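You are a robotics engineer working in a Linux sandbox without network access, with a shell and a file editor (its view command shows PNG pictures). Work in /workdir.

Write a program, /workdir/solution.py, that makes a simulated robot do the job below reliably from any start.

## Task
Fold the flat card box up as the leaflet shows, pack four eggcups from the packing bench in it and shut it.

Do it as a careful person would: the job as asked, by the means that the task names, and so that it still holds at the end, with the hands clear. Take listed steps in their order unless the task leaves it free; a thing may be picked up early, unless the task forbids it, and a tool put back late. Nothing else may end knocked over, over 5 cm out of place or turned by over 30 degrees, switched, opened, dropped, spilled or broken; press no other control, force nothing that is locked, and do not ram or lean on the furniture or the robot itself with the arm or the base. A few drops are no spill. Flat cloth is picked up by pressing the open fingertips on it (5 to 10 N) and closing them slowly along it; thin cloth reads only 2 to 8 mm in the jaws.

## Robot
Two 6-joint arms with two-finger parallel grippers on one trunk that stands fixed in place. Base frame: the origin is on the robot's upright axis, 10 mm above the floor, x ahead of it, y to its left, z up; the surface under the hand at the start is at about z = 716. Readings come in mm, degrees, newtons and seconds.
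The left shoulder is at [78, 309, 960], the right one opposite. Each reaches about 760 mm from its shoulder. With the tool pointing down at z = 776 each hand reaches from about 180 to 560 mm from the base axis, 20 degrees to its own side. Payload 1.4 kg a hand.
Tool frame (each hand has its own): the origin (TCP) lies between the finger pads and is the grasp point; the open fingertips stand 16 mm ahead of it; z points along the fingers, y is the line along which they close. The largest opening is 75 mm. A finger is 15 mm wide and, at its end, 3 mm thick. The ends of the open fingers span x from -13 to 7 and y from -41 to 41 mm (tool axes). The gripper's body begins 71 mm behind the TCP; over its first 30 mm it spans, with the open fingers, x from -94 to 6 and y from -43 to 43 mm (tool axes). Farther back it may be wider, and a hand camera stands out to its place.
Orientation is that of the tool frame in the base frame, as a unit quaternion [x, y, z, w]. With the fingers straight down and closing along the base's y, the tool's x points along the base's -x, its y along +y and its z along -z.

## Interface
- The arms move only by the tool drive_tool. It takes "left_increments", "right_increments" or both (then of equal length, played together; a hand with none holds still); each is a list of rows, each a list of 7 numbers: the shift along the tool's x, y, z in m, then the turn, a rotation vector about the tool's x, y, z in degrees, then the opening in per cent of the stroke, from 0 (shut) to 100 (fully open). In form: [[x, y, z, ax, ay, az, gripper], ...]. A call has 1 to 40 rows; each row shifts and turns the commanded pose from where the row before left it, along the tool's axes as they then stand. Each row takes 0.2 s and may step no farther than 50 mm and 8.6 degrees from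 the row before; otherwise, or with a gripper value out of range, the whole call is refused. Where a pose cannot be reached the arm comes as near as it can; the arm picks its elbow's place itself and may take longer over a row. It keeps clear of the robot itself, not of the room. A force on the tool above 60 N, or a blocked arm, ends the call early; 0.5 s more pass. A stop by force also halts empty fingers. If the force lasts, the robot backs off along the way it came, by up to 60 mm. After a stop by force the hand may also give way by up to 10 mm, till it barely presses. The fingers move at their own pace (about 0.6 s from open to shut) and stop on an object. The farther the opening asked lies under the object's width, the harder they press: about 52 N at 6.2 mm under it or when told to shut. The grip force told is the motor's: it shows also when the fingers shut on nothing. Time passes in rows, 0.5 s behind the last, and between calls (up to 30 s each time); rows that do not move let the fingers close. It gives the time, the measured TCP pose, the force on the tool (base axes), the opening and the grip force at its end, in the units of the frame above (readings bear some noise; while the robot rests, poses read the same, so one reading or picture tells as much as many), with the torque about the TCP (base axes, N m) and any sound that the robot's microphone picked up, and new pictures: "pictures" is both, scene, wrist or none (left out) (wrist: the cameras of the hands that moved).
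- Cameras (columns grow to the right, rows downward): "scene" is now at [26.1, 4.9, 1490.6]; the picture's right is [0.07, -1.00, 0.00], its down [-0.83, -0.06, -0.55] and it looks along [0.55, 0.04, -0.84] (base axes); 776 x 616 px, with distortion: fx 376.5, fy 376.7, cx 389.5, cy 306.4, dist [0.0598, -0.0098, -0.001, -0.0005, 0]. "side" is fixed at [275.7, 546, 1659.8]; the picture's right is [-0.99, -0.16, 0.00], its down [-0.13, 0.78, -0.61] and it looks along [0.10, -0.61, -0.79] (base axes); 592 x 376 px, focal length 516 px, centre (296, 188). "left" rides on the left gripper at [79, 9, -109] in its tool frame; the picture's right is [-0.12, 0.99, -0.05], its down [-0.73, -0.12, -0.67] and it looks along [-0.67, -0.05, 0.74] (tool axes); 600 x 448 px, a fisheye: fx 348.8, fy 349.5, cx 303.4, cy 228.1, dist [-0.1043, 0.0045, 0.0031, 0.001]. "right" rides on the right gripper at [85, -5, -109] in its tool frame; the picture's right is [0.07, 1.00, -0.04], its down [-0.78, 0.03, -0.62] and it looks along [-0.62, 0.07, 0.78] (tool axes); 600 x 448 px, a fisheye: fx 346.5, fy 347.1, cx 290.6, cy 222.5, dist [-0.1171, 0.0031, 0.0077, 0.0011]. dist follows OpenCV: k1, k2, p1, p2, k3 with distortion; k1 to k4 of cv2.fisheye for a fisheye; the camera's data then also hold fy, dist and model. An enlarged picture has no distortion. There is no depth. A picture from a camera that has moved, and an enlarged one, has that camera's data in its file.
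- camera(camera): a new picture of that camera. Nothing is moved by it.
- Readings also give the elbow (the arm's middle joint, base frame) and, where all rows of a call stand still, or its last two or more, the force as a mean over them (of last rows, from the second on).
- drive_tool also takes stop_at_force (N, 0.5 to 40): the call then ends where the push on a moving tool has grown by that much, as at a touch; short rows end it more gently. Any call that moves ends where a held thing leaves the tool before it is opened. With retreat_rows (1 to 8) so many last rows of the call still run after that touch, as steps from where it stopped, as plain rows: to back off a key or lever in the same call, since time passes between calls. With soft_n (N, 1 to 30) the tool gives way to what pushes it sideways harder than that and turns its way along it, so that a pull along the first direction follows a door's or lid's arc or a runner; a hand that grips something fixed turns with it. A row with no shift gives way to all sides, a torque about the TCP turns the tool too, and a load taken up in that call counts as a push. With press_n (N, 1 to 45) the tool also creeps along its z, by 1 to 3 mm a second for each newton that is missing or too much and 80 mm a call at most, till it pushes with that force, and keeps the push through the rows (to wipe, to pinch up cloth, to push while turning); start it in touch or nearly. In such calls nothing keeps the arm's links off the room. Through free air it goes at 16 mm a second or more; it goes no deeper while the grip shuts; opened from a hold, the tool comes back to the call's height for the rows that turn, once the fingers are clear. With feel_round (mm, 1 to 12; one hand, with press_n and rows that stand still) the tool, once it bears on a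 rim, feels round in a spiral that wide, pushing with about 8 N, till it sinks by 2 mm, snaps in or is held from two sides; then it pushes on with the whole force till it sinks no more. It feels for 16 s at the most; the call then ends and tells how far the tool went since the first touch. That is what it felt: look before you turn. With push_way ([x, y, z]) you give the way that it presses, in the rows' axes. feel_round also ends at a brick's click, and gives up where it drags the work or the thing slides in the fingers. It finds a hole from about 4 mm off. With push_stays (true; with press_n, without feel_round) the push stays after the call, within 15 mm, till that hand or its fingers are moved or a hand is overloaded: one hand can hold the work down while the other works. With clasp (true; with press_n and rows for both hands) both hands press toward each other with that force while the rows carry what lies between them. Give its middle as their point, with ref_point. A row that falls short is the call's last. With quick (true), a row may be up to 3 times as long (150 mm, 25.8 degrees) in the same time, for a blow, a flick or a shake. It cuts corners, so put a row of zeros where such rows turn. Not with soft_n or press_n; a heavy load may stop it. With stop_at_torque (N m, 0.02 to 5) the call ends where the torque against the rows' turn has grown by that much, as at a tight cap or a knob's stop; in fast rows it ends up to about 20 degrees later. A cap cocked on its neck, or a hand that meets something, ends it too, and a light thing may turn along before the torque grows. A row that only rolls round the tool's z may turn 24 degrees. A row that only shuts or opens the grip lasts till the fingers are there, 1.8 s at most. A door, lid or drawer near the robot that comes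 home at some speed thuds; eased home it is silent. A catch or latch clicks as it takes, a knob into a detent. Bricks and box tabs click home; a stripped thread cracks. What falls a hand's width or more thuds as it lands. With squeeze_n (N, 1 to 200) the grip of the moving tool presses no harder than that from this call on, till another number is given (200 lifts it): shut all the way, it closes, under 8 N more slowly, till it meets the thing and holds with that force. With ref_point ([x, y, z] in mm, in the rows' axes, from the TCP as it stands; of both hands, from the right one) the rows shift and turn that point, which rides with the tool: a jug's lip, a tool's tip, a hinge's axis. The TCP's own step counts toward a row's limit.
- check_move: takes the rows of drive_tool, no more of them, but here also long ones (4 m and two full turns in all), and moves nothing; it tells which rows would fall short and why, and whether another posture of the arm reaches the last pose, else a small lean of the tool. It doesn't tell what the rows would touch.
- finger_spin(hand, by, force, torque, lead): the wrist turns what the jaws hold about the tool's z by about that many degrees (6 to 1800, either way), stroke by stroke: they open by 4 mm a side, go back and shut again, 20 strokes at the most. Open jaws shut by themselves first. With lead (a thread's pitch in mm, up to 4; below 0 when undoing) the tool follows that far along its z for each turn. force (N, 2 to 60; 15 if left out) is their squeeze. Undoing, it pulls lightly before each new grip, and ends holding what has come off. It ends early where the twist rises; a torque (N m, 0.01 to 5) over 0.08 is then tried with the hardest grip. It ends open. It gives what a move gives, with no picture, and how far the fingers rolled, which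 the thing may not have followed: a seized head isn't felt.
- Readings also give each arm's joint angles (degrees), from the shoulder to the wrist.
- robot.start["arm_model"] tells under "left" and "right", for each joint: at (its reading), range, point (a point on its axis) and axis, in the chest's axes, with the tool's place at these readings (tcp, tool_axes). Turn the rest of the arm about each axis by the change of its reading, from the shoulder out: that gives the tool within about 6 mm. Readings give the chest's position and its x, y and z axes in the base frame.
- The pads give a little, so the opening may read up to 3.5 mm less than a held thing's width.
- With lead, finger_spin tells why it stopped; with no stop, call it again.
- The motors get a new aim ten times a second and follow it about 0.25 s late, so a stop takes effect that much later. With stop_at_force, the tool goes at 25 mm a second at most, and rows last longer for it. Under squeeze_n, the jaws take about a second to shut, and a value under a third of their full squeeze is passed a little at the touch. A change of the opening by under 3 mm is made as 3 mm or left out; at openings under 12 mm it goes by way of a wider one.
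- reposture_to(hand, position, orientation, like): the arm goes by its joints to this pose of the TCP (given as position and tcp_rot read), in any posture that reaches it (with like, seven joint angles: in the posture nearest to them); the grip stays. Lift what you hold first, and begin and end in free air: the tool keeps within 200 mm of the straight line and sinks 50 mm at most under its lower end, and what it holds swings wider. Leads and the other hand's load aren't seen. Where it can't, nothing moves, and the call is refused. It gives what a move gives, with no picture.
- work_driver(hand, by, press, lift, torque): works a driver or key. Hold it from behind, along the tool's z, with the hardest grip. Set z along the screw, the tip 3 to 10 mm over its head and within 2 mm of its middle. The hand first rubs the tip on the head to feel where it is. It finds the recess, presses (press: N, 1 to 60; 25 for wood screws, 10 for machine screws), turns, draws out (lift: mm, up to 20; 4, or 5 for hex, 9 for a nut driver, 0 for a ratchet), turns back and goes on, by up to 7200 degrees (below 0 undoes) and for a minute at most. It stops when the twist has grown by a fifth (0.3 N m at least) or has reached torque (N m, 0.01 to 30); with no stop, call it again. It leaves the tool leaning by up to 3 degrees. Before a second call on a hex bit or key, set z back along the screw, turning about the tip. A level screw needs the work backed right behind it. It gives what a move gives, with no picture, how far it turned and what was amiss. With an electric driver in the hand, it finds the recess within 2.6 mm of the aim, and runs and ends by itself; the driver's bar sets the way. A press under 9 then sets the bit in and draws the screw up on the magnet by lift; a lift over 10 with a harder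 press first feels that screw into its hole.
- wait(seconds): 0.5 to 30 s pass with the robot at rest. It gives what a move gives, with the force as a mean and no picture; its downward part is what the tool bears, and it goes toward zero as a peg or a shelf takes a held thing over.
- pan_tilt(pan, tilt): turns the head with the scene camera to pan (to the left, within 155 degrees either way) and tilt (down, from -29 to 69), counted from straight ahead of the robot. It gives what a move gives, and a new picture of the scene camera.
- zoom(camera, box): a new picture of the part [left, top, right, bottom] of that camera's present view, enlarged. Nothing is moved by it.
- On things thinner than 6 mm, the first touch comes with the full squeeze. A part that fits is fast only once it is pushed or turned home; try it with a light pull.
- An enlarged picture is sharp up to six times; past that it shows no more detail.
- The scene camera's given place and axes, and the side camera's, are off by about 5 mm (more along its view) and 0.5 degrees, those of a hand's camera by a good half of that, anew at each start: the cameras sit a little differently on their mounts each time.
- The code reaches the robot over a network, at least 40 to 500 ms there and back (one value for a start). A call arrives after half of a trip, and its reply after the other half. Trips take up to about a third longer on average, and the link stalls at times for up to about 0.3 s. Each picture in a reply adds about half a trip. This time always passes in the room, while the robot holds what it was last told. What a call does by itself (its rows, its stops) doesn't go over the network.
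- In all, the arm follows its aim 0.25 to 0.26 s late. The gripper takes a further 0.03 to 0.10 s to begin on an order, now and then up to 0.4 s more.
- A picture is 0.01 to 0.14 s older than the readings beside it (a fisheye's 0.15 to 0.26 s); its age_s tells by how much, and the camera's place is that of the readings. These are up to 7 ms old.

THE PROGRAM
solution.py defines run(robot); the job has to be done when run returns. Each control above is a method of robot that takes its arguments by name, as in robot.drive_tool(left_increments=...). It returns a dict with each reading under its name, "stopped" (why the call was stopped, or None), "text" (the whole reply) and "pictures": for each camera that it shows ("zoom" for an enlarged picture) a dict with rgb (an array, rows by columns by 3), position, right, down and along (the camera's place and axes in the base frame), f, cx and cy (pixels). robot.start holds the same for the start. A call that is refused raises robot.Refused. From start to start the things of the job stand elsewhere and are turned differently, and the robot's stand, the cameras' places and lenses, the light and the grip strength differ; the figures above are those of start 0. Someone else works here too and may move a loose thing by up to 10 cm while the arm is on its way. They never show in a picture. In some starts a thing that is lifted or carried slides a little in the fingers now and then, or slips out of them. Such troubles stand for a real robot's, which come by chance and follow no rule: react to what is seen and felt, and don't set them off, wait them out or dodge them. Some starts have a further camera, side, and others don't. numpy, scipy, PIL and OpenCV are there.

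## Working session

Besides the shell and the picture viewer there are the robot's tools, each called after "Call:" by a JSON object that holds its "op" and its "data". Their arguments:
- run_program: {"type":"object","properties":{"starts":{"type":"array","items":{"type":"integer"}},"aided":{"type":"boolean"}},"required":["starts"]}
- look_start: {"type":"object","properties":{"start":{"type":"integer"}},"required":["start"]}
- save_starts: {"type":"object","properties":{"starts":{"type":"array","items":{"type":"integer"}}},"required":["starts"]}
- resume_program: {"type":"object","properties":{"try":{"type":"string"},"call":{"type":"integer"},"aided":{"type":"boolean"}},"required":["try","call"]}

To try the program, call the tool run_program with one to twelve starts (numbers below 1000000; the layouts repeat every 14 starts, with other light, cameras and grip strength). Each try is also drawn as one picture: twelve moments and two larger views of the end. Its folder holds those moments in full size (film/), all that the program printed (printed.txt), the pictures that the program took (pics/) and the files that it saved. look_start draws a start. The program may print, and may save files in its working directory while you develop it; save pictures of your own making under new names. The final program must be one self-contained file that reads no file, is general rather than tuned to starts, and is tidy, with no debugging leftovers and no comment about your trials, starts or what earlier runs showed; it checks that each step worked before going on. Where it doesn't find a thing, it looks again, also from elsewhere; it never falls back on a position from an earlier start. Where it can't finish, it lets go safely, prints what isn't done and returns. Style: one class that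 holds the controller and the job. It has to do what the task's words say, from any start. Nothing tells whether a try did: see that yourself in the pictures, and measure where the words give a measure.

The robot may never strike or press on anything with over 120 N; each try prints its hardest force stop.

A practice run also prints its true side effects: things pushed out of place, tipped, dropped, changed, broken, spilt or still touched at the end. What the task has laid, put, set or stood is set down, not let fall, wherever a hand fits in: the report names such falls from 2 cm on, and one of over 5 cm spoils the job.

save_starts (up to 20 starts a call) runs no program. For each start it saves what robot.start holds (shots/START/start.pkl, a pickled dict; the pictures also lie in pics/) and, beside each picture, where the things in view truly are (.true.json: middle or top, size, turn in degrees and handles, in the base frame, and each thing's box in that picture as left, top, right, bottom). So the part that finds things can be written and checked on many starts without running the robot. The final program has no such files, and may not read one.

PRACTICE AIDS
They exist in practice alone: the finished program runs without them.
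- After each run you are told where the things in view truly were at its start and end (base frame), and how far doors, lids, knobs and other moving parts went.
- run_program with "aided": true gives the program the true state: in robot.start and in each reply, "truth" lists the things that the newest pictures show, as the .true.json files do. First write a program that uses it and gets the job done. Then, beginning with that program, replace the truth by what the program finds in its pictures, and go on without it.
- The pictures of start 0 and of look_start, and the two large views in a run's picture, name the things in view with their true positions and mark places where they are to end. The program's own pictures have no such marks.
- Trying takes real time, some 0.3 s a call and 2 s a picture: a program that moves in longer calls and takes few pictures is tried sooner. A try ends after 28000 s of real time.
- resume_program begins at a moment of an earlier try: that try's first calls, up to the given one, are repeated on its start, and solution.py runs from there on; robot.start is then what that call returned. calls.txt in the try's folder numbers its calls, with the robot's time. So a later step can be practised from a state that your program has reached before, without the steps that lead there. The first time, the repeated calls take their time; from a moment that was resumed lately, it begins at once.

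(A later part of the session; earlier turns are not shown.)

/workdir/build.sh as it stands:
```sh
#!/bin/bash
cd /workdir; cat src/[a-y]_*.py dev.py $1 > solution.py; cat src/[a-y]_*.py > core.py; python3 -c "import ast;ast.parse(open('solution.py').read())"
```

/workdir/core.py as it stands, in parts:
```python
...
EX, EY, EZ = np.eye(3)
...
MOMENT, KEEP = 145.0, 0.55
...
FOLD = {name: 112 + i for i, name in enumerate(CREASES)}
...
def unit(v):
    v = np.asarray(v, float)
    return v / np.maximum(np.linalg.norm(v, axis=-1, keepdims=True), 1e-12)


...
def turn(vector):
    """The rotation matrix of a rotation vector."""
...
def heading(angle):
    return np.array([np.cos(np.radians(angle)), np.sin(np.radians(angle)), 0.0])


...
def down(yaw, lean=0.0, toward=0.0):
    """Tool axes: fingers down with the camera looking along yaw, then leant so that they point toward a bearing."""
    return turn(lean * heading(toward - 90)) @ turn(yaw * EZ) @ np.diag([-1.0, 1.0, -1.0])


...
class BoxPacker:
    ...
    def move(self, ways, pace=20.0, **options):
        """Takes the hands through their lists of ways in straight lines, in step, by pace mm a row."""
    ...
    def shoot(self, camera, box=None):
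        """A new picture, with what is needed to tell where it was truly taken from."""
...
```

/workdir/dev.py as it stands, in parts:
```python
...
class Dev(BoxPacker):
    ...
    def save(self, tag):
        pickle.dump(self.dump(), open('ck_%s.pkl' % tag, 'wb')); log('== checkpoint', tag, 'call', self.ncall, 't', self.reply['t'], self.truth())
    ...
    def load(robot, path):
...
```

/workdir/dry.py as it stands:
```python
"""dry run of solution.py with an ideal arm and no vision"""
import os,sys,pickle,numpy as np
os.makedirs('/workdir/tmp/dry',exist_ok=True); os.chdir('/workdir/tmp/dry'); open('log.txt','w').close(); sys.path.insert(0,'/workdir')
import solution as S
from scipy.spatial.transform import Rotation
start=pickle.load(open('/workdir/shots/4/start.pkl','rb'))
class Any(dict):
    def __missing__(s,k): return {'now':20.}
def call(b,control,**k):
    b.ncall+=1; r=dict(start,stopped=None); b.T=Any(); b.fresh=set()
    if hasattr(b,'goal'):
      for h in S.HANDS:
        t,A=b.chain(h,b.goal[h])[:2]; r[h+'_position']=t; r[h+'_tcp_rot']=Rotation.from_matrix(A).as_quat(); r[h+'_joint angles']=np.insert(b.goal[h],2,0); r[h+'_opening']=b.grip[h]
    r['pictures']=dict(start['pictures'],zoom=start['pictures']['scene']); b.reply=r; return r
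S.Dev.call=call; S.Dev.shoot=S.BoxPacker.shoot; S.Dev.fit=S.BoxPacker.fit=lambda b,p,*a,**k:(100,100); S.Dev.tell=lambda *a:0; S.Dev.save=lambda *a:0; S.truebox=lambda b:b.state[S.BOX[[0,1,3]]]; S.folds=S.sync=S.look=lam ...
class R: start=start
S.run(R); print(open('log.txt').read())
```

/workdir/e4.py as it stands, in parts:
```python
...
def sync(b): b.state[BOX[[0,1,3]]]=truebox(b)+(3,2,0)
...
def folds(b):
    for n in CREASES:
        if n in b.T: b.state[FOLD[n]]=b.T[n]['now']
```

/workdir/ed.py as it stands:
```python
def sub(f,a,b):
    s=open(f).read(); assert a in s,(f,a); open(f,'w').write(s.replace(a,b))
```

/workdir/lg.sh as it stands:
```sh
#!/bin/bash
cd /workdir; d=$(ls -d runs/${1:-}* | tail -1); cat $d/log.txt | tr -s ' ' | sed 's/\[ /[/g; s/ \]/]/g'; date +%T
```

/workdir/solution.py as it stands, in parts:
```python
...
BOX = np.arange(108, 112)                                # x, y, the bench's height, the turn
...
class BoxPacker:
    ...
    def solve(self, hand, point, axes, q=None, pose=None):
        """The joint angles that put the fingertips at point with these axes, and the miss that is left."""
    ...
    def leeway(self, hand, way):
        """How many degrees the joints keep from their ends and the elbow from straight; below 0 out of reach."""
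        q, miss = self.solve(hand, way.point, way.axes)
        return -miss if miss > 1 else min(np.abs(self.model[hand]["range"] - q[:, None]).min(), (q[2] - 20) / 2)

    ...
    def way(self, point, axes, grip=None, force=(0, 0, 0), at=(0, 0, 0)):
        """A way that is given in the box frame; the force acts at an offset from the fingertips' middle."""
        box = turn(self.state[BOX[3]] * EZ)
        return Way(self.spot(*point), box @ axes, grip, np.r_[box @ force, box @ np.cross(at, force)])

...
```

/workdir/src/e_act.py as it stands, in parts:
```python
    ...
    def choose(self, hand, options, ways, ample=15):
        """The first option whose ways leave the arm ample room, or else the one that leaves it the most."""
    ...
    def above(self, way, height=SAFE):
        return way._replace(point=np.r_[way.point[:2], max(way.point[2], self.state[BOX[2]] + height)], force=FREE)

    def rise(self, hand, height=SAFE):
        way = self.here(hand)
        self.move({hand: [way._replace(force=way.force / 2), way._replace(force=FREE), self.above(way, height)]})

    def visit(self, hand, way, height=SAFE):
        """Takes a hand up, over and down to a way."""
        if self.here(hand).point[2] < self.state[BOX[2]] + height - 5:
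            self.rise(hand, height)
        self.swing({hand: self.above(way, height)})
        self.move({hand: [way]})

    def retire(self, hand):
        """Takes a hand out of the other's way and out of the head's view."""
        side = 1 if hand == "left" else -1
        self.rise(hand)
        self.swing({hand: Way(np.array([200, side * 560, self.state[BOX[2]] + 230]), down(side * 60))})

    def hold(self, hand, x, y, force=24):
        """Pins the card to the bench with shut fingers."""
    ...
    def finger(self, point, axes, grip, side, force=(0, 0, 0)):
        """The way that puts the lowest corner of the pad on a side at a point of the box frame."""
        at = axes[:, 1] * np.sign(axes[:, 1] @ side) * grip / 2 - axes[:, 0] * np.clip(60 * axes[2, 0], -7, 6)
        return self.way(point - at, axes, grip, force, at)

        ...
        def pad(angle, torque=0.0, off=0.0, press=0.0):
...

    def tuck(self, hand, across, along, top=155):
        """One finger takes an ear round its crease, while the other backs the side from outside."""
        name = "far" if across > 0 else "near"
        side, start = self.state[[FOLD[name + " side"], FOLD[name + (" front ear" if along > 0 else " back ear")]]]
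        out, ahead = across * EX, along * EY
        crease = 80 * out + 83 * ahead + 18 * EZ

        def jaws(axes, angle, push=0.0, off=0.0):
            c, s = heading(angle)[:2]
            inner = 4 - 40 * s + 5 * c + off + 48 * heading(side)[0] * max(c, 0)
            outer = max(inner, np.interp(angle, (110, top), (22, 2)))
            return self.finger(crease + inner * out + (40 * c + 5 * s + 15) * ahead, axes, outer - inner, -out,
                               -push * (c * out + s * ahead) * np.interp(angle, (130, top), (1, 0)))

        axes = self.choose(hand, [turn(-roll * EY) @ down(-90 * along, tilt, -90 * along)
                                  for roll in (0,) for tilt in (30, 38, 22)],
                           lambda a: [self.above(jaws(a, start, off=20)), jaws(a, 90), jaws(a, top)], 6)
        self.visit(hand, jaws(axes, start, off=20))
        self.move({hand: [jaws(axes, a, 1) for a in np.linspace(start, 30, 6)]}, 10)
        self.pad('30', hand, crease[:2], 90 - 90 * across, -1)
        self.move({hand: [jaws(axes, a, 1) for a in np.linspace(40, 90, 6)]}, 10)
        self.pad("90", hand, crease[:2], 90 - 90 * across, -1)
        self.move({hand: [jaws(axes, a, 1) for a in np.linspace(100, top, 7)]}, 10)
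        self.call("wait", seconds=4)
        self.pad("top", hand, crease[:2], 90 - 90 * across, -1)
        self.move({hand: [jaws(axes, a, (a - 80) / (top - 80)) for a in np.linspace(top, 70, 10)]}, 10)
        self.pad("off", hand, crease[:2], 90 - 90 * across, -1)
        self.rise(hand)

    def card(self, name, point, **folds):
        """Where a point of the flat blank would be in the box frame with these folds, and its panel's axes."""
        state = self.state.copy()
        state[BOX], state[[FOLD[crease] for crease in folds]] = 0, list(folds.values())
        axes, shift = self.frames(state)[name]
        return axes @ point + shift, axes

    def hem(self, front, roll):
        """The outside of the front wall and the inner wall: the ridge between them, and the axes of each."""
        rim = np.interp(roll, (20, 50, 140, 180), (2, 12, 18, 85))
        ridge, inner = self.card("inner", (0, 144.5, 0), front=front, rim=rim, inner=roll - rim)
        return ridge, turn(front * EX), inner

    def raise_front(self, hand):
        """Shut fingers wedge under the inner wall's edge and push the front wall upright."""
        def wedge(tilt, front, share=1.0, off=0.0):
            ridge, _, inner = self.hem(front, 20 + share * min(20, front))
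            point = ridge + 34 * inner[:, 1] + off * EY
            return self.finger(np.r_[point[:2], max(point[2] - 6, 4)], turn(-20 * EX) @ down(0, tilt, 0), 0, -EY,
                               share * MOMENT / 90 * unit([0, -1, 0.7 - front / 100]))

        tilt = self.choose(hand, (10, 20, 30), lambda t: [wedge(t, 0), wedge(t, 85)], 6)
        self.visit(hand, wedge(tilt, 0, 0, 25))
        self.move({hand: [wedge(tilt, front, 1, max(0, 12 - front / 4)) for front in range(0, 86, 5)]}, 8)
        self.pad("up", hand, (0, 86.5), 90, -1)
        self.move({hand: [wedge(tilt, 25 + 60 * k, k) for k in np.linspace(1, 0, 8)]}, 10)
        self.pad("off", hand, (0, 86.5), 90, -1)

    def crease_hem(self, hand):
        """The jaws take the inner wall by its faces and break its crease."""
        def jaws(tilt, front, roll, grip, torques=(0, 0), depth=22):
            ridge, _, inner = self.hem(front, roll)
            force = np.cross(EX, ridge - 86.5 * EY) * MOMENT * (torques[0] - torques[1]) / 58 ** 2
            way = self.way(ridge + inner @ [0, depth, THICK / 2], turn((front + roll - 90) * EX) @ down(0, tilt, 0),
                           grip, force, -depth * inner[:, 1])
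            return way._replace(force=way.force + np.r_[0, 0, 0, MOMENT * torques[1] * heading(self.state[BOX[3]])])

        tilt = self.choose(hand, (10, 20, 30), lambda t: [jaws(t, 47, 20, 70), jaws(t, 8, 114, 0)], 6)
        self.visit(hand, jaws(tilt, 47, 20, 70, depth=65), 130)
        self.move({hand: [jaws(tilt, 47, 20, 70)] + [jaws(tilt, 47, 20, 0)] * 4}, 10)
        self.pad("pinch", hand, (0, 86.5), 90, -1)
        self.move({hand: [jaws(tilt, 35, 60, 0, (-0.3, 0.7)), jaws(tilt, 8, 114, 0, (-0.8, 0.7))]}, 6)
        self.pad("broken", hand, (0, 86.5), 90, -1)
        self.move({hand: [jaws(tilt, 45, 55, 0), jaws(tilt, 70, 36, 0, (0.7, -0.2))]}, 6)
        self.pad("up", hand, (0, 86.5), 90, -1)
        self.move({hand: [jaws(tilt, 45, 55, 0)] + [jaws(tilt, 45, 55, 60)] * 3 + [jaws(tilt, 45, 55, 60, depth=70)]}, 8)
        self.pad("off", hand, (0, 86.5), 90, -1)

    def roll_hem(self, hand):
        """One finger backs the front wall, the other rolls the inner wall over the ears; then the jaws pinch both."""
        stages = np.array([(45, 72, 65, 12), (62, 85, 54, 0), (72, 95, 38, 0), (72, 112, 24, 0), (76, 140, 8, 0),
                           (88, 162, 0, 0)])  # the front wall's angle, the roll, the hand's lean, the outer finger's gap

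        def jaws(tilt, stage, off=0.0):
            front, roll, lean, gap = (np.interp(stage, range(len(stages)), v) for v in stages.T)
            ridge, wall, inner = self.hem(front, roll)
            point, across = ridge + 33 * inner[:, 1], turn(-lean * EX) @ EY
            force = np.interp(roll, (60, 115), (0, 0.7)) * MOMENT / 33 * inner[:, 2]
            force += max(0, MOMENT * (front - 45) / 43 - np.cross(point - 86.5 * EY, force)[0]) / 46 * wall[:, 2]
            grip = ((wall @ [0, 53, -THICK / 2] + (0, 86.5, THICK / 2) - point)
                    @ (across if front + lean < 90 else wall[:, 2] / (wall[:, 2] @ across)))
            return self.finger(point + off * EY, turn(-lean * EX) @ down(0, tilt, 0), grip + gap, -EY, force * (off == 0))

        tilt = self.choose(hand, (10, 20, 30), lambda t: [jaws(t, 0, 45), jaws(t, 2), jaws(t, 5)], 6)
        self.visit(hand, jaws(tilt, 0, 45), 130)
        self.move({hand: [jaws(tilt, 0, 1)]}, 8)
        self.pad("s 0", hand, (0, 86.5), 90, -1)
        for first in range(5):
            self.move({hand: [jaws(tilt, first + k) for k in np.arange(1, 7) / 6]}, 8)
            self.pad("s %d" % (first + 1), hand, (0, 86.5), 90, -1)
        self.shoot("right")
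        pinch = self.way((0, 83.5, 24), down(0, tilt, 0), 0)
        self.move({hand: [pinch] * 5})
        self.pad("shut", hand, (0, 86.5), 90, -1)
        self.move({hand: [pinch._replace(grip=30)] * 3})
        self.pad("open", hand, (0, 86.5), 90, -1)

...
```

```bash
cd /workdir && python3 - <<'E'
from ed import sub
f='src/e_act.py'
s=open(f).read()
a=s.index('    def tuck'); z=s.index('    def card')
s=s[:a]+'''    def tuck(self, hand, across, along, top=157):
        """One finger takes an ear round its crease, low down at first; then the other backs the side from outside."""
        start = self.state[FOLD[("far" if across > 0 else "near") + (" front ear" if along > 0 else " back ear")]]
        out, ahead = across * EX, along * EY
        crease = 80 * out + 83 * ahead

        def jaws(tilt, angle, push=0.0, off=0.0):
            c, s = heading(angle)[:2]
            low = np.interp(angle, (-30, 5, 40, 70), (0, 1, 1, 0))
            inner = 4 - 40 * s + 5 * c + off
            grip = max(0, np.interp(angle, (110, top), (22, 1)) - inner) * np.interp(angle, (45, 70), (0, 1))
            axes = turn(25 * low * across * EY) @ down(-90 * along, tilt, -90 * along)
            point = crease + inner * out + (40 * c + 5 * s + 15 - 4 * low) * ahead + (20 - 11 * low) * EZ
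            return self.finger(point, axes, grip, -out, -push * (c * out + s * ahead) * np.interp(angle, (130, top), (1, 0)))

        tilt = self.choose(hand, (30, 38, 45, 22),
                           lambda t: [self.above(jaws(t, start, off=20)), jaws(t, 5), jaws(t, 40), jaws(t, top)], 6)
        self.visit(hand, jaws(tilt, start, off=20))
        self.move({hand: [jaws(tilt, a, 0.7) for a in np.linspace(start, 30, 8)]}, 10)
        self.pad('30', hand, crease[:2], 90 - 90 * across, -1)
        self.move({hand: [jaws(tilt, a, 1) for a in np.linspace(38, top, 16)]}, 10)
        self.call("wait", seconds=4)
        self.pad("top", hand, crease[:2], 90 - 90 * across, -1)
        self.move({hand: [jaws(tilt, a, (a - 80) / (top - 80)) for a in np.linspace(top, 75, 9)]}, 10)
        self.pad("off", hand, crease[:2], 90 - 90 * across, -1)
        self.rise(hand)

'''+s[z:]
a=s.index('    def raise_front'); z=s.index('    def crease_hem')
s=s[:a]+'''    def raise_front(self, hand):
        """Shut fingers wedge under the inner wall's edge and push the front wall upright."""
        def wedge(tilt, front, share=1.0, off=0.0):
            ridge, _, inner = self.hem(front, 8 + 32 * share)
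            return self.finger(ridge + 34 * inner[:, 1] + off * EY, turn(-35 * EX) @ down(0, tilt, 0), 0, -EY,
                               share * MOMENT / 90 * unit([0, -1, 0.9 - front / 70]))

        tilt = self.choose(hand, (10, 20, 30), lambda t: [wedge(t, 0), wedge(t, 85)], 6)
        self.visit(hand, wedge(tilt, 0, 0, 25))
        self.move({hand: [wedge(tilt, front, min(1, front / 10)) for front in range(0, 86, 5)]}, 8)
        self.pad("up", hand, (0, 86.5), 90, -1)
        self.move({hand: [wedge(tilt, 35 + 50 * k, k) for k in np.linspace(1, 0, 8)]}, 10)
        self.pad("off", hand, (0, 86.5), 90, -1)

'''+s[z:]
open(f,'w').write(s)
sub('dry.py',"S.folds=S.sync","S.sync")
sub('dry.py',"b.T=Any(); b.fresh=set()","b.fresh=set()")
E
cat > e5.py <<'E'
def main(robot):
    b=Dev.load(robot,'/workdir/runs/041_start4/ck_c.pkl')
    for h,al,e in (('right',-1,'back'),('left',1,'front')):
        if h=='left': b.retire('left'); b.shoot('right'); sync(b); b.hold('right',-8,-18,24); b.shoot('right'); sync(b)
        for s,n in ((1,'far'),(-1,'near')):
            b.watch=(n+' side',n+' '+e+' ear')
            b.tuck(h,s,al); b.shoot(h); sync(b); folds(b)
    b.save('d')
    b.watch=('front','rim','inner','far side','far front ear','near side','near front ear')
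    b.raise_front('left'); folds(b); b.crease_hem('left'); folds(b); b.save('d2'); b.roll_hem('left'); b.save('d3'); b.rise('left'); b.shoot('right')
    b.save('e')
E
./build.sh "e4.py e5.py"; python3 dry.py | grep -v '^[0-9]' | uniq
```

```text
   choose right 45 room 4 box4
   choose right 45 room 1 joint2 box6
   hold -24.0 [-0.   7.5  4.1 11.3 13.1 -3.6]
   choose left 45 room -2 joint-0 elbow4 box4
Traceback (most recent call last):
  File "/workdir/solution.py", line 1051, in run
    try: main(robot)
         ~~~~^^^^^^^
  File "/workdir/solution.py", line 1085, in main
    b.tuck(h,s,al); b.shoot(h); sync(b); folds(b)
    ~~~~~~^^^^^^^^
  File "/workdir/solution.py", line 834, in tuck
    self.move({hand: [jaws(tilt, a, 0.7) for a in np.linspace(start, 30, 8)]}, 10)
    ~~~~~~~~~^^^^^^^^^^^^^^^^^^^^^^^^^^^^^^^^^^^^^^^^^^^^^^^^^^^^^^^^^^^^^^^^^^^^^
  File "/workdir/solution.py", line 396, in move
    raise RuntimeError(f"the {hand} hand cannot reach {way.point.round()}")
RuntimeError: the left hand cannot reach [487. 109. 734.]
```

```bash
cd /workdir && cat > a11.py <<'E'
import os,pickle,numpy as np
os.chdir('tmp/dry'); import sys; sys.path.insert(0,'/workdir')
from solution import *
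b=Dev.load(None,'/workdir/runs/041_start4/ck_c.pkl'); print(b.state[BOX], b.model['left']['range'].T)
for xw in (370,400,430):
  b.state[BOX[0]]=xw
  for hand,along in (('left',1),('right',-1)):
    for across in (1,-1):
      o=[]
      for roll in (15,25):
        for tilt in (30,45,55):
          for yaw in (0,):
            A=turn(roll*across*EY)@down(-90*along+yaw,tilt,-90*along)
            w=b.way((across*80,along*135,9),A,0); q,m=b.solve(hand,w.point,w.axes)
            o.append('%3d'%b.leeway(hand,w)+('(j%d)'%(1+np.abs(b.model[hand]['range']-q[:,None]).min(1).argmin())))
      print(xw,hand,across,*o)
E
python3 a11.py
```

```text
[393.8 -16.  721.   -2.7] [[-148.  -88.    2.  -88.    2. -118.]
 [ 173.  118.  175.   88.  178.  118.]]
370 left 1  22(j4)  26(j4)  27(j5)   3(j4)  12(j4)  16(j4)
370 left -1  22(j3)  18(j3)  18(j3)  13(j3)  10(j3)  12(j3)
370 right 1  31(j4)  34(j6)  31(j5)  21(j4)  26(j4)  28(j5)
370 right -1  13(j3)   9(j3)  10(j3)   5(j3)   2(j3)   4(j3)
400 left 1  13(j4)  18(j4)  20(j4) -135(j4) -16(j4)   2(j4)
400 left -1  28(j3)  25(j3)  26(j3)  20(j3)  17(j3)  19(j3)
400 right 1  25(j4)  28(j6)  29(j5)  11(j4)  19(j4)  21(j4)
400 right -1  20(j3)  16(j3)  17(j3)  11(j3)   9(j3)  10(j3)
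430 left 1 -95(j4)   5(j4)   8(j4) -159(j4) -134(j4) -114(j4)
430 left -1  35(j3)  33(j3)  33(j3)  26(j3)  24(j3)  26(j3)
430 right 1  18(j4)  21(j4)  23(j5) -87(j4)   7(j4)  12(j4)
430 right -1  26(j3)  23(j3)  24(j3)  18(j3)  15(j3)  17(j3)
```

```bash
cd /workdir && python3 - <<'E'
from ed import sub
f='src/e_act.py'
sub(f,"axes = turn(25 * low * across * EY) @ down(-90 * along, tilt, -90 * along)","axes = down((28 * low * across - 90) * along, tilt, -90 * along)")
sub(f,"15 - 4 * low","15 - 7 * low")
sub(f,"self.choose(hand, (30, 38, 45, 22),","self.choose(hand, (40, 33, 47),")
E
./build.sh "e4.py e5.py"; python3 dry.py | grep -v '^[0-9]' | uniq
```

```text
   choose right 47 room 6 box6
   choose right 40 room 9 box9
   hold -24.0 [-0.   7.5  4.1 11.3 13.1 -3.6]
   choose left 47 room 5 box5
   choose left 40 room 9 box9
   choose left 10 room 28 
   choose left 30 room 11 arm11
   choose left 10 room 21 
```

Call:
{"op": "resume_program", "data": {"try": "041_start4", "call": 237, "aided": true}}

```text
start 4: the program ran to its end; ended at 679 s after 62 calls; force stops 0; side effects: cup box is still touched; cup box roll is still touched; cup box inner is still touched; picture: runs/042_start4/film.png
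truly, at the start (base frame, mm): flat card box middle [351.0, -161.0, 718.0], turned 171.0 degrees; eggcup middle [532.0, 34.0, 735.0], turned -174.0 degrees; flat card box inside top [351.0, -163.0, 720.0], turned 171.0 degrees; eggcup middle [316.0, 134.0, 735.0], turned 69.0 degrees; eggcup middle [448.0, 103.0, 735.0], turned 138.0 degrees; eggcup middle [262.0, 31.0, 735.0], turned -32.0 degrees; flat card box right side middle [245.0, -144.0, 718.0], turned to -0.0 degrees (shut 90.0, open 0.0); flat card box inner wall middle [377.0, 7.0, 718.0], turned to -0.0 degrees (shut 90.0, open 0.0); flat card box wall top middle [373.0, -22.0, 718.0], turned to -0.0 degrees (shut 90.0, open 0.0); flat card box right back ear middle [228.0, -255.0, 718.0], turned to 0.0 degrees (shut 90.0, open 0.0); flat card box back wall middle [334.0, -272.0, 718.0], turned to -0.0 degrees (shut 90.0, open 0.0); flat card box right front ear middle [263.0, -33.0, 718.0], turned to -0.0 degrees (shut 90.0, open 0.0); flat card box front wall middle [369.0, -50.0, 718.0], turned to -0.0 degrees (shut 90.0, open 0.0); flat card box left side middle [457.0, -178.0, 718.0], turned to -0.0 degrees (shut 90.0, open 0.0); flat card box left back ear middle [440.0, -288.0, 718.0], turned to 0.0 degrees (shut 90.0, open 0.0); flat card box left front ear middle [474.0, -66.0, 718.0], turned to -0.0 degrees (shut 90.0, open 0.0)
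truly, at the end (base frame, mm): flat card box middle [394.0, -23.0, 718.0], turned 176.0 degrees; eggcup middle [470.0, 304.0, 735.0], turned 160.0 degrees; flat card box inside top [394.0, -24.0, 720.0], turned 176.0 degrees; eggcup middle [393.0, 322.0, 735.0], turned 106.0 degrees; eggcup middle [553.0, 268.0, 735.0], turned -147.0 degrees; eggcup middle [305.0, 321.0, 735.0], turned 25.0 degrees; flat card box wall top middle [402.0, 86.0, 768.0], turned to 3.2 degrees (shut 90.0, open 0.0); flat card box inner wall middle [402.0, 84.0, 796.0], turned to 28.7 degrees (shut 90.0, open 0.0); flat card box front wall middle [401.0, 74.0, 741.0], turned to 65.5 degrees (shut 90.0, open 0.0); flat card box right front ear middle [347.0, 66.0, 745.0], turned to 87.1 degrees (shut 90.0, open 0.0); flat card box right back ear middle [334.0, -104.0, 745.0], turned to 85.9 degrees (shut 90.0, open 0.0); flat card box left front ear middle [454.0, 58.0, 746.0], turned to 86.1 degrees (shut 90.0, open 0.0); flat card box right side middle [311.0, -17.0, 744.0], turned to 87.5 degrees (shut 90.0, open 0.0); flat card box back wall middle [386.0, -135.0, 718.0], turned to 0.0 degrees (shut 90.0, open 0.0); flat card box left back ear middle [443.0, -112.0, 746.0], turned to 85.6 degrees (shut 90.0, open 0.0); flat card box left side middle [477.0, -29.0, 744.0], turned to 85.3 degrees (shut 90.0, open 0.0)
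truly, parts that move: flat card box right side turns from 90 (shut) to 0 (open) degrees: -0 at the start, -0 to 157.9 on the way, 87.5 at the end; flat card box inner wall turns from 90 (shut) to 0 (open) degrees: -0 at the start, -0 to 105 on the way, 28.7 at the end; flat card box wall top turns from 90 (shut) to 0 (open) degrees: -0 at the start, -0 to 11.7 on the way, 3.2 at the end; flat card box right back ear turns from 90 (shut) to 0 (open) degrees: 0 at the start, -68.7 to 148.3 on the way, 85.9 at the end; flat card box back wall turns from 90 (shut) to 0 (open) degrees: -0 at the start, -0 to 0.1 on the way, 0 at the end; flat card box right front ear turns from 90 (shut) to 0 (open) degrees: -0 at the start, -68.7 to 145.5 on the way, 87.1 at the end; flat card box front wall turns from 90 (shut) to 0 (open) degrees: -0 at the start, -0 to 83.3 on the way, 65.5 at the end; flat card box left side turns from 90 (shut) to 0 (open) degrees: -0 at the start, -0 to 146.9 on the way, 85.3 at the end
```

```bash
cd /workdir && ./lg.sh | grep -v choose | sed 's/T\[[^]]*\]//'
```

```text
240 30 u -12.6 v -47 z 6.7 Fu -0.7 Fv 0.7 Fz -0.3 g 0.0 39  FS=84.8 FBE=20.3
242 top u -13.5 v 15 z 19.2 Fu 0.1 Fv 1.7 Fz -1.3 g 17.3 0  FS=88.1 FBE=148.2
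243 off u -35.6 v -32 z 18.3 Fu 0.1 Fv 0.3 Fz -0.4 g 55.0 0  FS=85.5 FBE=85.9
248 30 u -14.3 v 45 z 9.0 Fu 0.2 Fv 0.8 Fz 2.1 g 0.0 38  NS=92.9 NBE=19.8
250 top u -14.1 v -15 z 15.7 Fu 0.1 Fv -0.9 Fz -0.4 g 17.2 0  NS=91.6 NBE=148.2
251 off u -30.9 v 31 z 19.0 Fu 0.1 Fv 0.5 Fz 1.0 g 54.9 0  NS=88.8 NBE=86.0
 hold -24.0 [-0. 7.1 3.4 9.7 12.5 -3.4]
263 30 u -11.2 v 47 z 5.2 Fu -0.7 Fv -1.0 Fz -0.9 g 0.0 36  FS=85.3 FFE=17.6
265 top u -13.7 v -14 z 20.0 Fu 0.2 Fv -1.7 Fz -1.1 g 17.2 0  FS=88.6 FFE=147.1
266 off u -34.9 v 30 z 17.3 Fu -0.2 Fv 0.4 Fz 0.5 g 54.5 0  FS=86.0 FFE=85.7
271 30 u -16.4 v -44 z 9.5 Fu -0.3 Fv 0.0 Fz 0.5 g 0.0 38  NS=89.4 NFE=22.8
273 top u -14.6 v 13 z 17.1 Fu -0.2 Fv 2.4 Fz -3.2 g 17.2 0  NS=90.8 NFE=145.5
274 off u -33.0 v -31 z 18.9 Fu 0.5 Fv -0.3 Fz 0.4 g 54.9 0  NS=88.1 NFE=84.4
== checkpoint d call 276 t 622.6  rim=2.1 inner=19.0 flap=21.4? FS=86.0 FFE=85.7 FBE=85.6 FW=22.4? NS=88.1 NFE=84.4 NBE=86.0 NW=18.7?
279 up u -17.1 v 0 z 90.4 Fu -1.4 Fv -0.0 Fz -1.8 g 0.0 38  front=83.3 rim=9.2 inner=32.0 FS=85.7 FFE=88.7 NS=87.8 NFE=89.0
280 off u 73.6 v 1 z 55.5 Fu -0.1 Fv -0.1 Fz 0.1 g 0.0 38  front=40.2 rim=2.5 inner=19.7 FS=85.7 FFE=85.7 NS=87.8 NFE=84.4
284 pinch u 44.7 v 6 z 59.4 Fu 1.4 Fv 1.5 Fz 3.9 g 2.1 50  front=44.4 rim=2.6 inner=19.8 FS=85.7 FFE=85.7 NS=87.7 NFE=84.5
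285 broken u 46.1 v 6 z 23.7 Fu 0.3 Fv 1.3 Fz -1.5 g 2.1 50  front=3.6 rim=11.7 inner=105.0 FS=85.7 FFE=85.7 NS=87.7 NFE=84.4
286 up u 14.4 v 8 z 73.1 Fu -2.3 Fv 0.1 Fz 0.9 g 2.1 50  front=67.5 rim=1.4 inner=37.0 FS=85.5 FFE=86.5 NS=87.6 NFE=87.3
287 off u -0.1 v 6 z 102.4 Fu -0.3 Fv -0.2 Fz 0.6 g 59.7 0  front=29.2 rim=1.9 inner=51.5 FS=85.5 FFE=85.7 NS=87.6 NFE=84.4
== checkpoint d2 call 287 t 655.0  front=29.2 rim=1.9 inner=51.5 flap=21.4? FS=85.5 FFE=85.7 FBE=85.6 FW=22.4? NS=87.6 NFE=84.4 NBE=86.0 NW=18.7?
291 s 0 u 28.0 v 2 z 71.4 Fu -0.4 Fv 0.1 Fz -0.3 g 47.7 0  front=27.0 rim=2.0 inner=51.5 FS=85.5 FFE=85.7 NS=87.6 NFE=84.3
292 s 1 u 12.5 v -4 z 68.4 Fu -7.9 Fv -2.4 Fz -4.7 g 38.9 1  front=40.2 rim=0.4 inner=46.2 FS=85.5 FFE=85.7 NS=87.6 NFE=84.3
293 s 2 u 6.4 v -5 z 56.6 Fu -8.0 Fv -1.5 Fz -5.7 g 39.1 2  front=37.2 rim=0.4 inner=46.2 FS=85.5 FFE=85.7 NS=87.6 NFE=84.3
294 s 3 u -2.6 v 1 z 48.1 Fu -2.7 Fv 1.1 Fz 0.4 g 33.5 1  front=50.0 rim=0.4 inner=46.2 FS=85.5 FFE=85.7 NS=87.5 NFE=85.1
295 s 4 u -5.8 v 8 z 32.8 Fu -2.3 Fv -0.7 Fz -1.8 g 27.9 0  front=59.6 rim=0.6 inner=46.2 FS=85.5 FFE=85.7 NS=87.5 NFE=86.4
296 s 5 u 6.5 v 8 z 27.0 Fu -4.8 Fv -2.3 Fz -5.3 g 20.5 8  front=58.3 rim=2.4 inner=57.6 FS=85.5 FFE=85.7 NS=87.5 NFE=86.3
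298 shut u 3.1 v 6 z 40.4 Fu -2.6 Fv -5.8 Fz -12.4 g 6.5 36  front=76.1 rim=5.7 inner=18.3 FS=85.3 FFE=87.7 NS=87.5 NFE=88.2
 >> 299 left hand out of reach, approached as far as the arm can: row 1 (row 1: the arm can't take that pose from this posture; short by 0.0 mm and 4.0 degrees)
Traceback (most recent call last):
 File "solution.py", line 916, in roll_hem
 self.move({hand: [pinch._replace(grip=30)] * 3})
 ~~~~~~~~~^^^^^^^^^^^^^^^^^^^^^^^^^^^^^^^^^^^^^^^
 File "solution.py", line 399, in move
 self.play(tracks, **options)
 ~~~~~~~~~^^^^^^^^^^^^^^^^^^^
 File "solution.py", line 1049, in play
 BoxPacker.play(self, tracks, **o)
 ~~~~~~~~~~~~~~^^^^^^^^^^^^^^^^^^^
 File "solution.py", line 372, in play
 raise RuntimeError(f"a move was cut short: {trouble}")
RuntimeError: a move was cut short: left hand out of reach, approached as far as the arm can

19:17:49
```

```bash
cd /workdir && python3 - <<'E'
from ed import sub
f='src/e_act.py'
sub(f,'''for front in range(0, 86, 5)]}, 8)
''','''for front in range(0, 86, 5)]}, 8)
        self.call("wait", seconds=6)
''')
sub(f,"[jaws(t, 47, 20, 70), jaws(t, 8, 114, 0)]","[jaws(t, 47, 20, 70), jaws(t, 26, 96, 0)]")
sub(f,'''[jaws(tilt, 35, 60, 0, (-0.3, 0.7)), jaws(tilt, 8, 114, 0, (-0.8, 0.7))]}, 6)
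''','''[jaws(tilt, 38, 55, 0, (0, 0.7)), jaws(tilt, 26, 96, 0, (-0.2, 0.6))]}, 6)
        self.call("wait", seconds=5)
''')
sub(f,"jaws(tilt, 70, 36, 0, (0.7, -0.2))","jaws(tilt, 64, 44, 0, (0.3, -0.1))")
sub(f,"[(45, 72, 65, 12), (62, 85, 54, 0)","[(44, 74, 60, 12), (62, 85, 54, 0)")
E
cat > e5.py <<'E'
def main(robot):
    b=Dev.load(robot,'/workdir/runs/042_start4/ck_d.pkl')
    b.watch=('front','rim','inner','far side','far front ear','near side','near front ear')
    b.raise_front('left'); folds(b); b.crease_hem('left'); folds(b); b.save('d2'); b.roll_hem('left'); b.save('d3'); b.rise('left'); b.shoot('right')
    b.save('e')
E
./build.sh "e4.py e5.py"; python3 dry.py | grep -v '^[0-9]' | uniq
```

```text
   choose left 10 room 28 
   choose left 30 room 11 arm11
   choose left 10 room 17 
```

Call:
{"op": "resume_program", "data": {"try": "042_start4", "call": 276, "aided": true}}

```text
start 4: the program ran to its end; ended at 691 s after 27 calls; force stops 0; side effects: cup box is still touched; picture: runs/043_start4/film.png
truly, at the start (base frame, mm): flat card box middle [351.0, -161.0, 718.0], turned 171.0 degrees; eggcup middle [532.0, 34.0, 735.0], turned -174.0 degrees; flat card box inside top [351.0, -163.0, 720.0], turned 171.0 degrees; eggcup middle [316.0, 134.0, 735.0], turned 69.0 degrees; eggcup middle [448.0, 103.0, 735.0], turned 138.0 degrees; eggcup middle [262.0, 31.0, 735.0], turned -32.0 degrees; flat card box right side middle [245.0, -144.0, 718.0], turned to -0.0 degrees (shut 90.0, open 0.0); flat card box inner wall middle [377.0, 7.0, 718.0], turned to -0.0 degrees (shut 90.0, open 0.0); flat card box wall top middle [373.0, -22.0, 718.0], turned to -0.0 degrees (shut 90.0, open 0.0); flat card box right back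 ear middle [228.0, -255.0, 718.0], turned to 0.0 degrees (shut 90.0, open 0.0); flat card box back wall middle [334.0, -272.0, 718.0], turned to -0.0 degrees (shut 90.0, open 0.0); flat card box right front ear middle [263.0, -33.0, 718.0], turned to -0.0 degrees (shut 90.0, open 0.0); flat card box front wall middle [369.0, -50.0, 718.0], turned to -0.0 degrees (shut 90.0, open 0.0); flat card box left side middle [457.0, -178.0, 718.0], turned to -0.0 degrees (shut 90.0, open 0.0); flat card box left back ear middle [440.0, -288.0, 718.0], turned to 0.0 degrees (shut 90.0, open 0.0); flat card box left front ear middle [474.0, -66.0, 718.0], turned to -0.0 degrees (shut 90.0, open 0.0)
truly, at the end (base frame, mm): flat card box middle [387.0, -16.0, 718.0], turned 179.0 degrees; eggcup middle [470.0, 304.0, 735.0], turned 160.0 degrees; flat card box inside top [387.0, -17.0, 720.0], turned 179.0 degrees; eggcup middle [393.0, 322.0, 735.0], turned 106.0 degrees; eggcup middle [553.0, 268.0, 735.0], turned -147.0 degrees; eggcup middle [305.0, 321.0, 735.0], turned 25.0 degrees; flat card box inner wall middle [389.0, 84.0, 779.0], turned to 71.6 degrees (shut 90.0, open 0.0); flat card box wall top middle [389.0, 103.0, 762.0], turned to 20.8 degrees (shut 90.0, open 0.0); flat card box right back ear middle [332.0, -100.0, 745.0], turned to 85.9 degrees (shut 90.0, open 0.0); flat card box front wall middle [389.0, 87.0, 738.0], turned to 51.9 degrees (shut 90.0, open 0.0); flat card box right side middle [305.0, -14.0, 744.0], turned to 88.1 degrees (shut 90.0, open 0.0); flat card box left front ear middle [442.0, 69.0, 745.0], turned to 85.7 degrees (shut 90.0, open 0.0); flat card box back wall middle [385.0, -128.0, 718.0], turned to -0.0 degrees (shut 90.0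, open 0.0); flat card box left back ear middle [440.0, -103.0, 745.0], turned to 83.5 degrees (shut 90.0, open 0.0); flat card box right front ear middle [336.0, 70.0, 745.0], turned to 85.9 degrees (shut 90.0, open 0.0); flat card box left side middle [470.0, -17.0, 744.0], turned to 87.7 degrees (shut 90.0, open 0.0)
truly, parts that move: flat card box right side turns from 90 (shut) to 0 (open) degrees: -0 at the start, -0 to 93.1 on the way, 88.1 at the end; flat card box inner wall turns from 90 (shut) to 0 (open) degrees: -0 at the start, -0 to 128.3 on the way, 71.6 at the end; flat card box wall top turns from 90 (shut) to 0 (open) degrees: -0 at the start, -0 to 46.7 on the way, 20.8 at the end; flat card box right back ear turns from 90 (shut) to 0 (open) degrees: 0 at the start, -36.1 to 148.3 on the way, 85.9 at the end; flat card box back wall turns from 90 (shut) to 0 (open) degrees: -0 at the start, -0 to -0 on the way, -0 at the end; flat card box right front ear turns from 90 (shut) to 0 (open) degrees: -0 at the start, -36.1 to 145.5 on the way, 85.9 at the end; flat card box front wall turns from 90 (shut) to 0 (open) degrees: -0 at the start, -0 to 90.6 on the way, 51.9 at the end; flat card box left side turns from 90 (shut) to 0 (open) degrees: -0 at the start, -0 to 88.6 on the way, 87.7 at the end
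```

```bash
cd /workdir && ./lg.sh | grep -v choose | sed 's/T\[[^]]*\]//'
```

```text
280 up u -18.5 v -1 z 91.7 Fu -1.3 Fv -0.3 Fz -1.6 g 0.0 38  front=84.0 rim=9.0 inner=31.6 FS=85.7 FFE=88.8 NS=87.8 NFE=89.0
281 off u 72.7 v 0 z 57.1 Fu -0.5 Fv -0.5 Fz -1.0 g 0.0 38  front=46.7 rim=2.5 inner=19.7 FS=85.7 FFE=85.7 NS=87.8 NFE=84.9
285 pinch u 44.2 v 8 z 59.0 Fu 1.7 Fv 1.5 Fz 4.2 g 2.2 50  front=44.1 rim=2.2 inner=20.2 FS=85.7 FFE=85.7 NS=87.8 NFE=84.5
287 broken u 40.2 v 7 z 44.2 Fu 0.7 Fv -0.0 Fz -0.6 g 2.1 50  front=25.1 rim=11.3 inner=84.3 FS=85.7 FFE=85.7 NS=87.8 NFE=84.3
288 up u 19.3 v 8 z 70.5 Fu -1.1 Fv 0.0 Fz 1.1 g 2.1 50  front=61.5 rim=2.4 inner=43.6 FS=85.7 FFE=85.7 NS=87.6 NFE=86.7
289 off u -0.6 v 5 z 103.3 Fu -0.3 Fv -0.3 Fz 0.1 g 59.7 0  front=46.9 rim=2.4 inner=47.7 FS=85.7 FFE=85.7 NS=87.6 NFE=84.7
== checkpoint d2 call 289 t 666.2  front=46.9 rim=2.4 inner=47.7 flap=21.4? FS=85.7 FFE=85.7 FBE=85.6 FW=22.4? NS=87.6 NFE=84.7 NBE=86.0 NW=18.7?
293 s 0 u 27.2 v -0 z 73.1 Fu -0.3 Fv -0.4 Fz -0.4 g 47.7 0  front=53.0 rim=2.5 inner=47.8 FS=85.7 FFE=85.7 NS=87.6 NFE=85.6
294 s 1 u -0.9 v 1 z 71.4 Fu -1.1 Fv 0.0 Fz -1.6 g 40.7 0  front=76.3 rim=3.6 inner=52.5 FS=85.5 FFE=87.7 NS=87.6 NFE=88.2
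295 s 2 u -18.1 v 3 z 68.1 Fu -0.7 Fv -0.1 Fz -2.8 g 37.8 0  front=89.3 rim=5.6 inner=59.3 FS=85.5 FFE=89.5 NS=87.6 NFE=89.6
296 s 3 u -21.2 v 3 z 61.2 Fu -1.1 Fv -1.0 Fz -4.7 g 34.8 1  front=90.5 rim=10.0 inner=78.2 FS=85.5 FFE=90.2 NS=87.6 NFE=90.1
297 s 4 u -29.2 v -1 z 49.5 Fu -0.1 Fv -0.9 Fz -6.2 g 29.0 0  front=90.5 rim=11.8 inner=102.9 FS=85.5 FFE=90.3 NS=87.6 NFE=90.0
 >> 298 stopped in row 6 (left hand): the held thing left the tool; the commanded pose is now the measured one
298 s 5 u -20.1 v -1 z 40.7 Fu -0.1 Fv -0.1 Fz 0.4 g 19.4 5  front=90.4 rim=12.5 inner=128.3 FS=86.0 FFE=89.9 NS=87.6 NFE=89.9
300 shut u -10.7 v -1 z 40.7 Fu -0.6 Fv -0.4 Fz -7.3 g 9.1 49  front=90.6 rim=46.7 inner=125.3 FS=87.4 FFE=89.9 NS=88.1 NFE=89.9
301 open u -25.2 v -2 z 30.6 Fu 0.4 Fv 0.4 Fz -2.6 g 30.2 0  front=88.2 rim=33.9 inner=113.0 FS=87.6 FFE=89.4 NS=88.1 NFE=89.5
== checkpoint d3 call 301 t 688.8  front=88.2 rim=33.9 inner=113.0 flap=21.4? FS=87.6 FFE=89.4 FBE=85.6 FW=22.4? NS=88.1 NFE=89.5 NBE=86.0 NW=18.7?
== checkpoint e call 303 t 690.5  front=51.9 rim=20.8 inner=71.6 flap=21.4? FS=87.7 FFE=85.7 FBE=83.5 FW=22.4? NS=88.1 NFE=85.9 NBE=85.9 NW=18.7?
19:22:15
```

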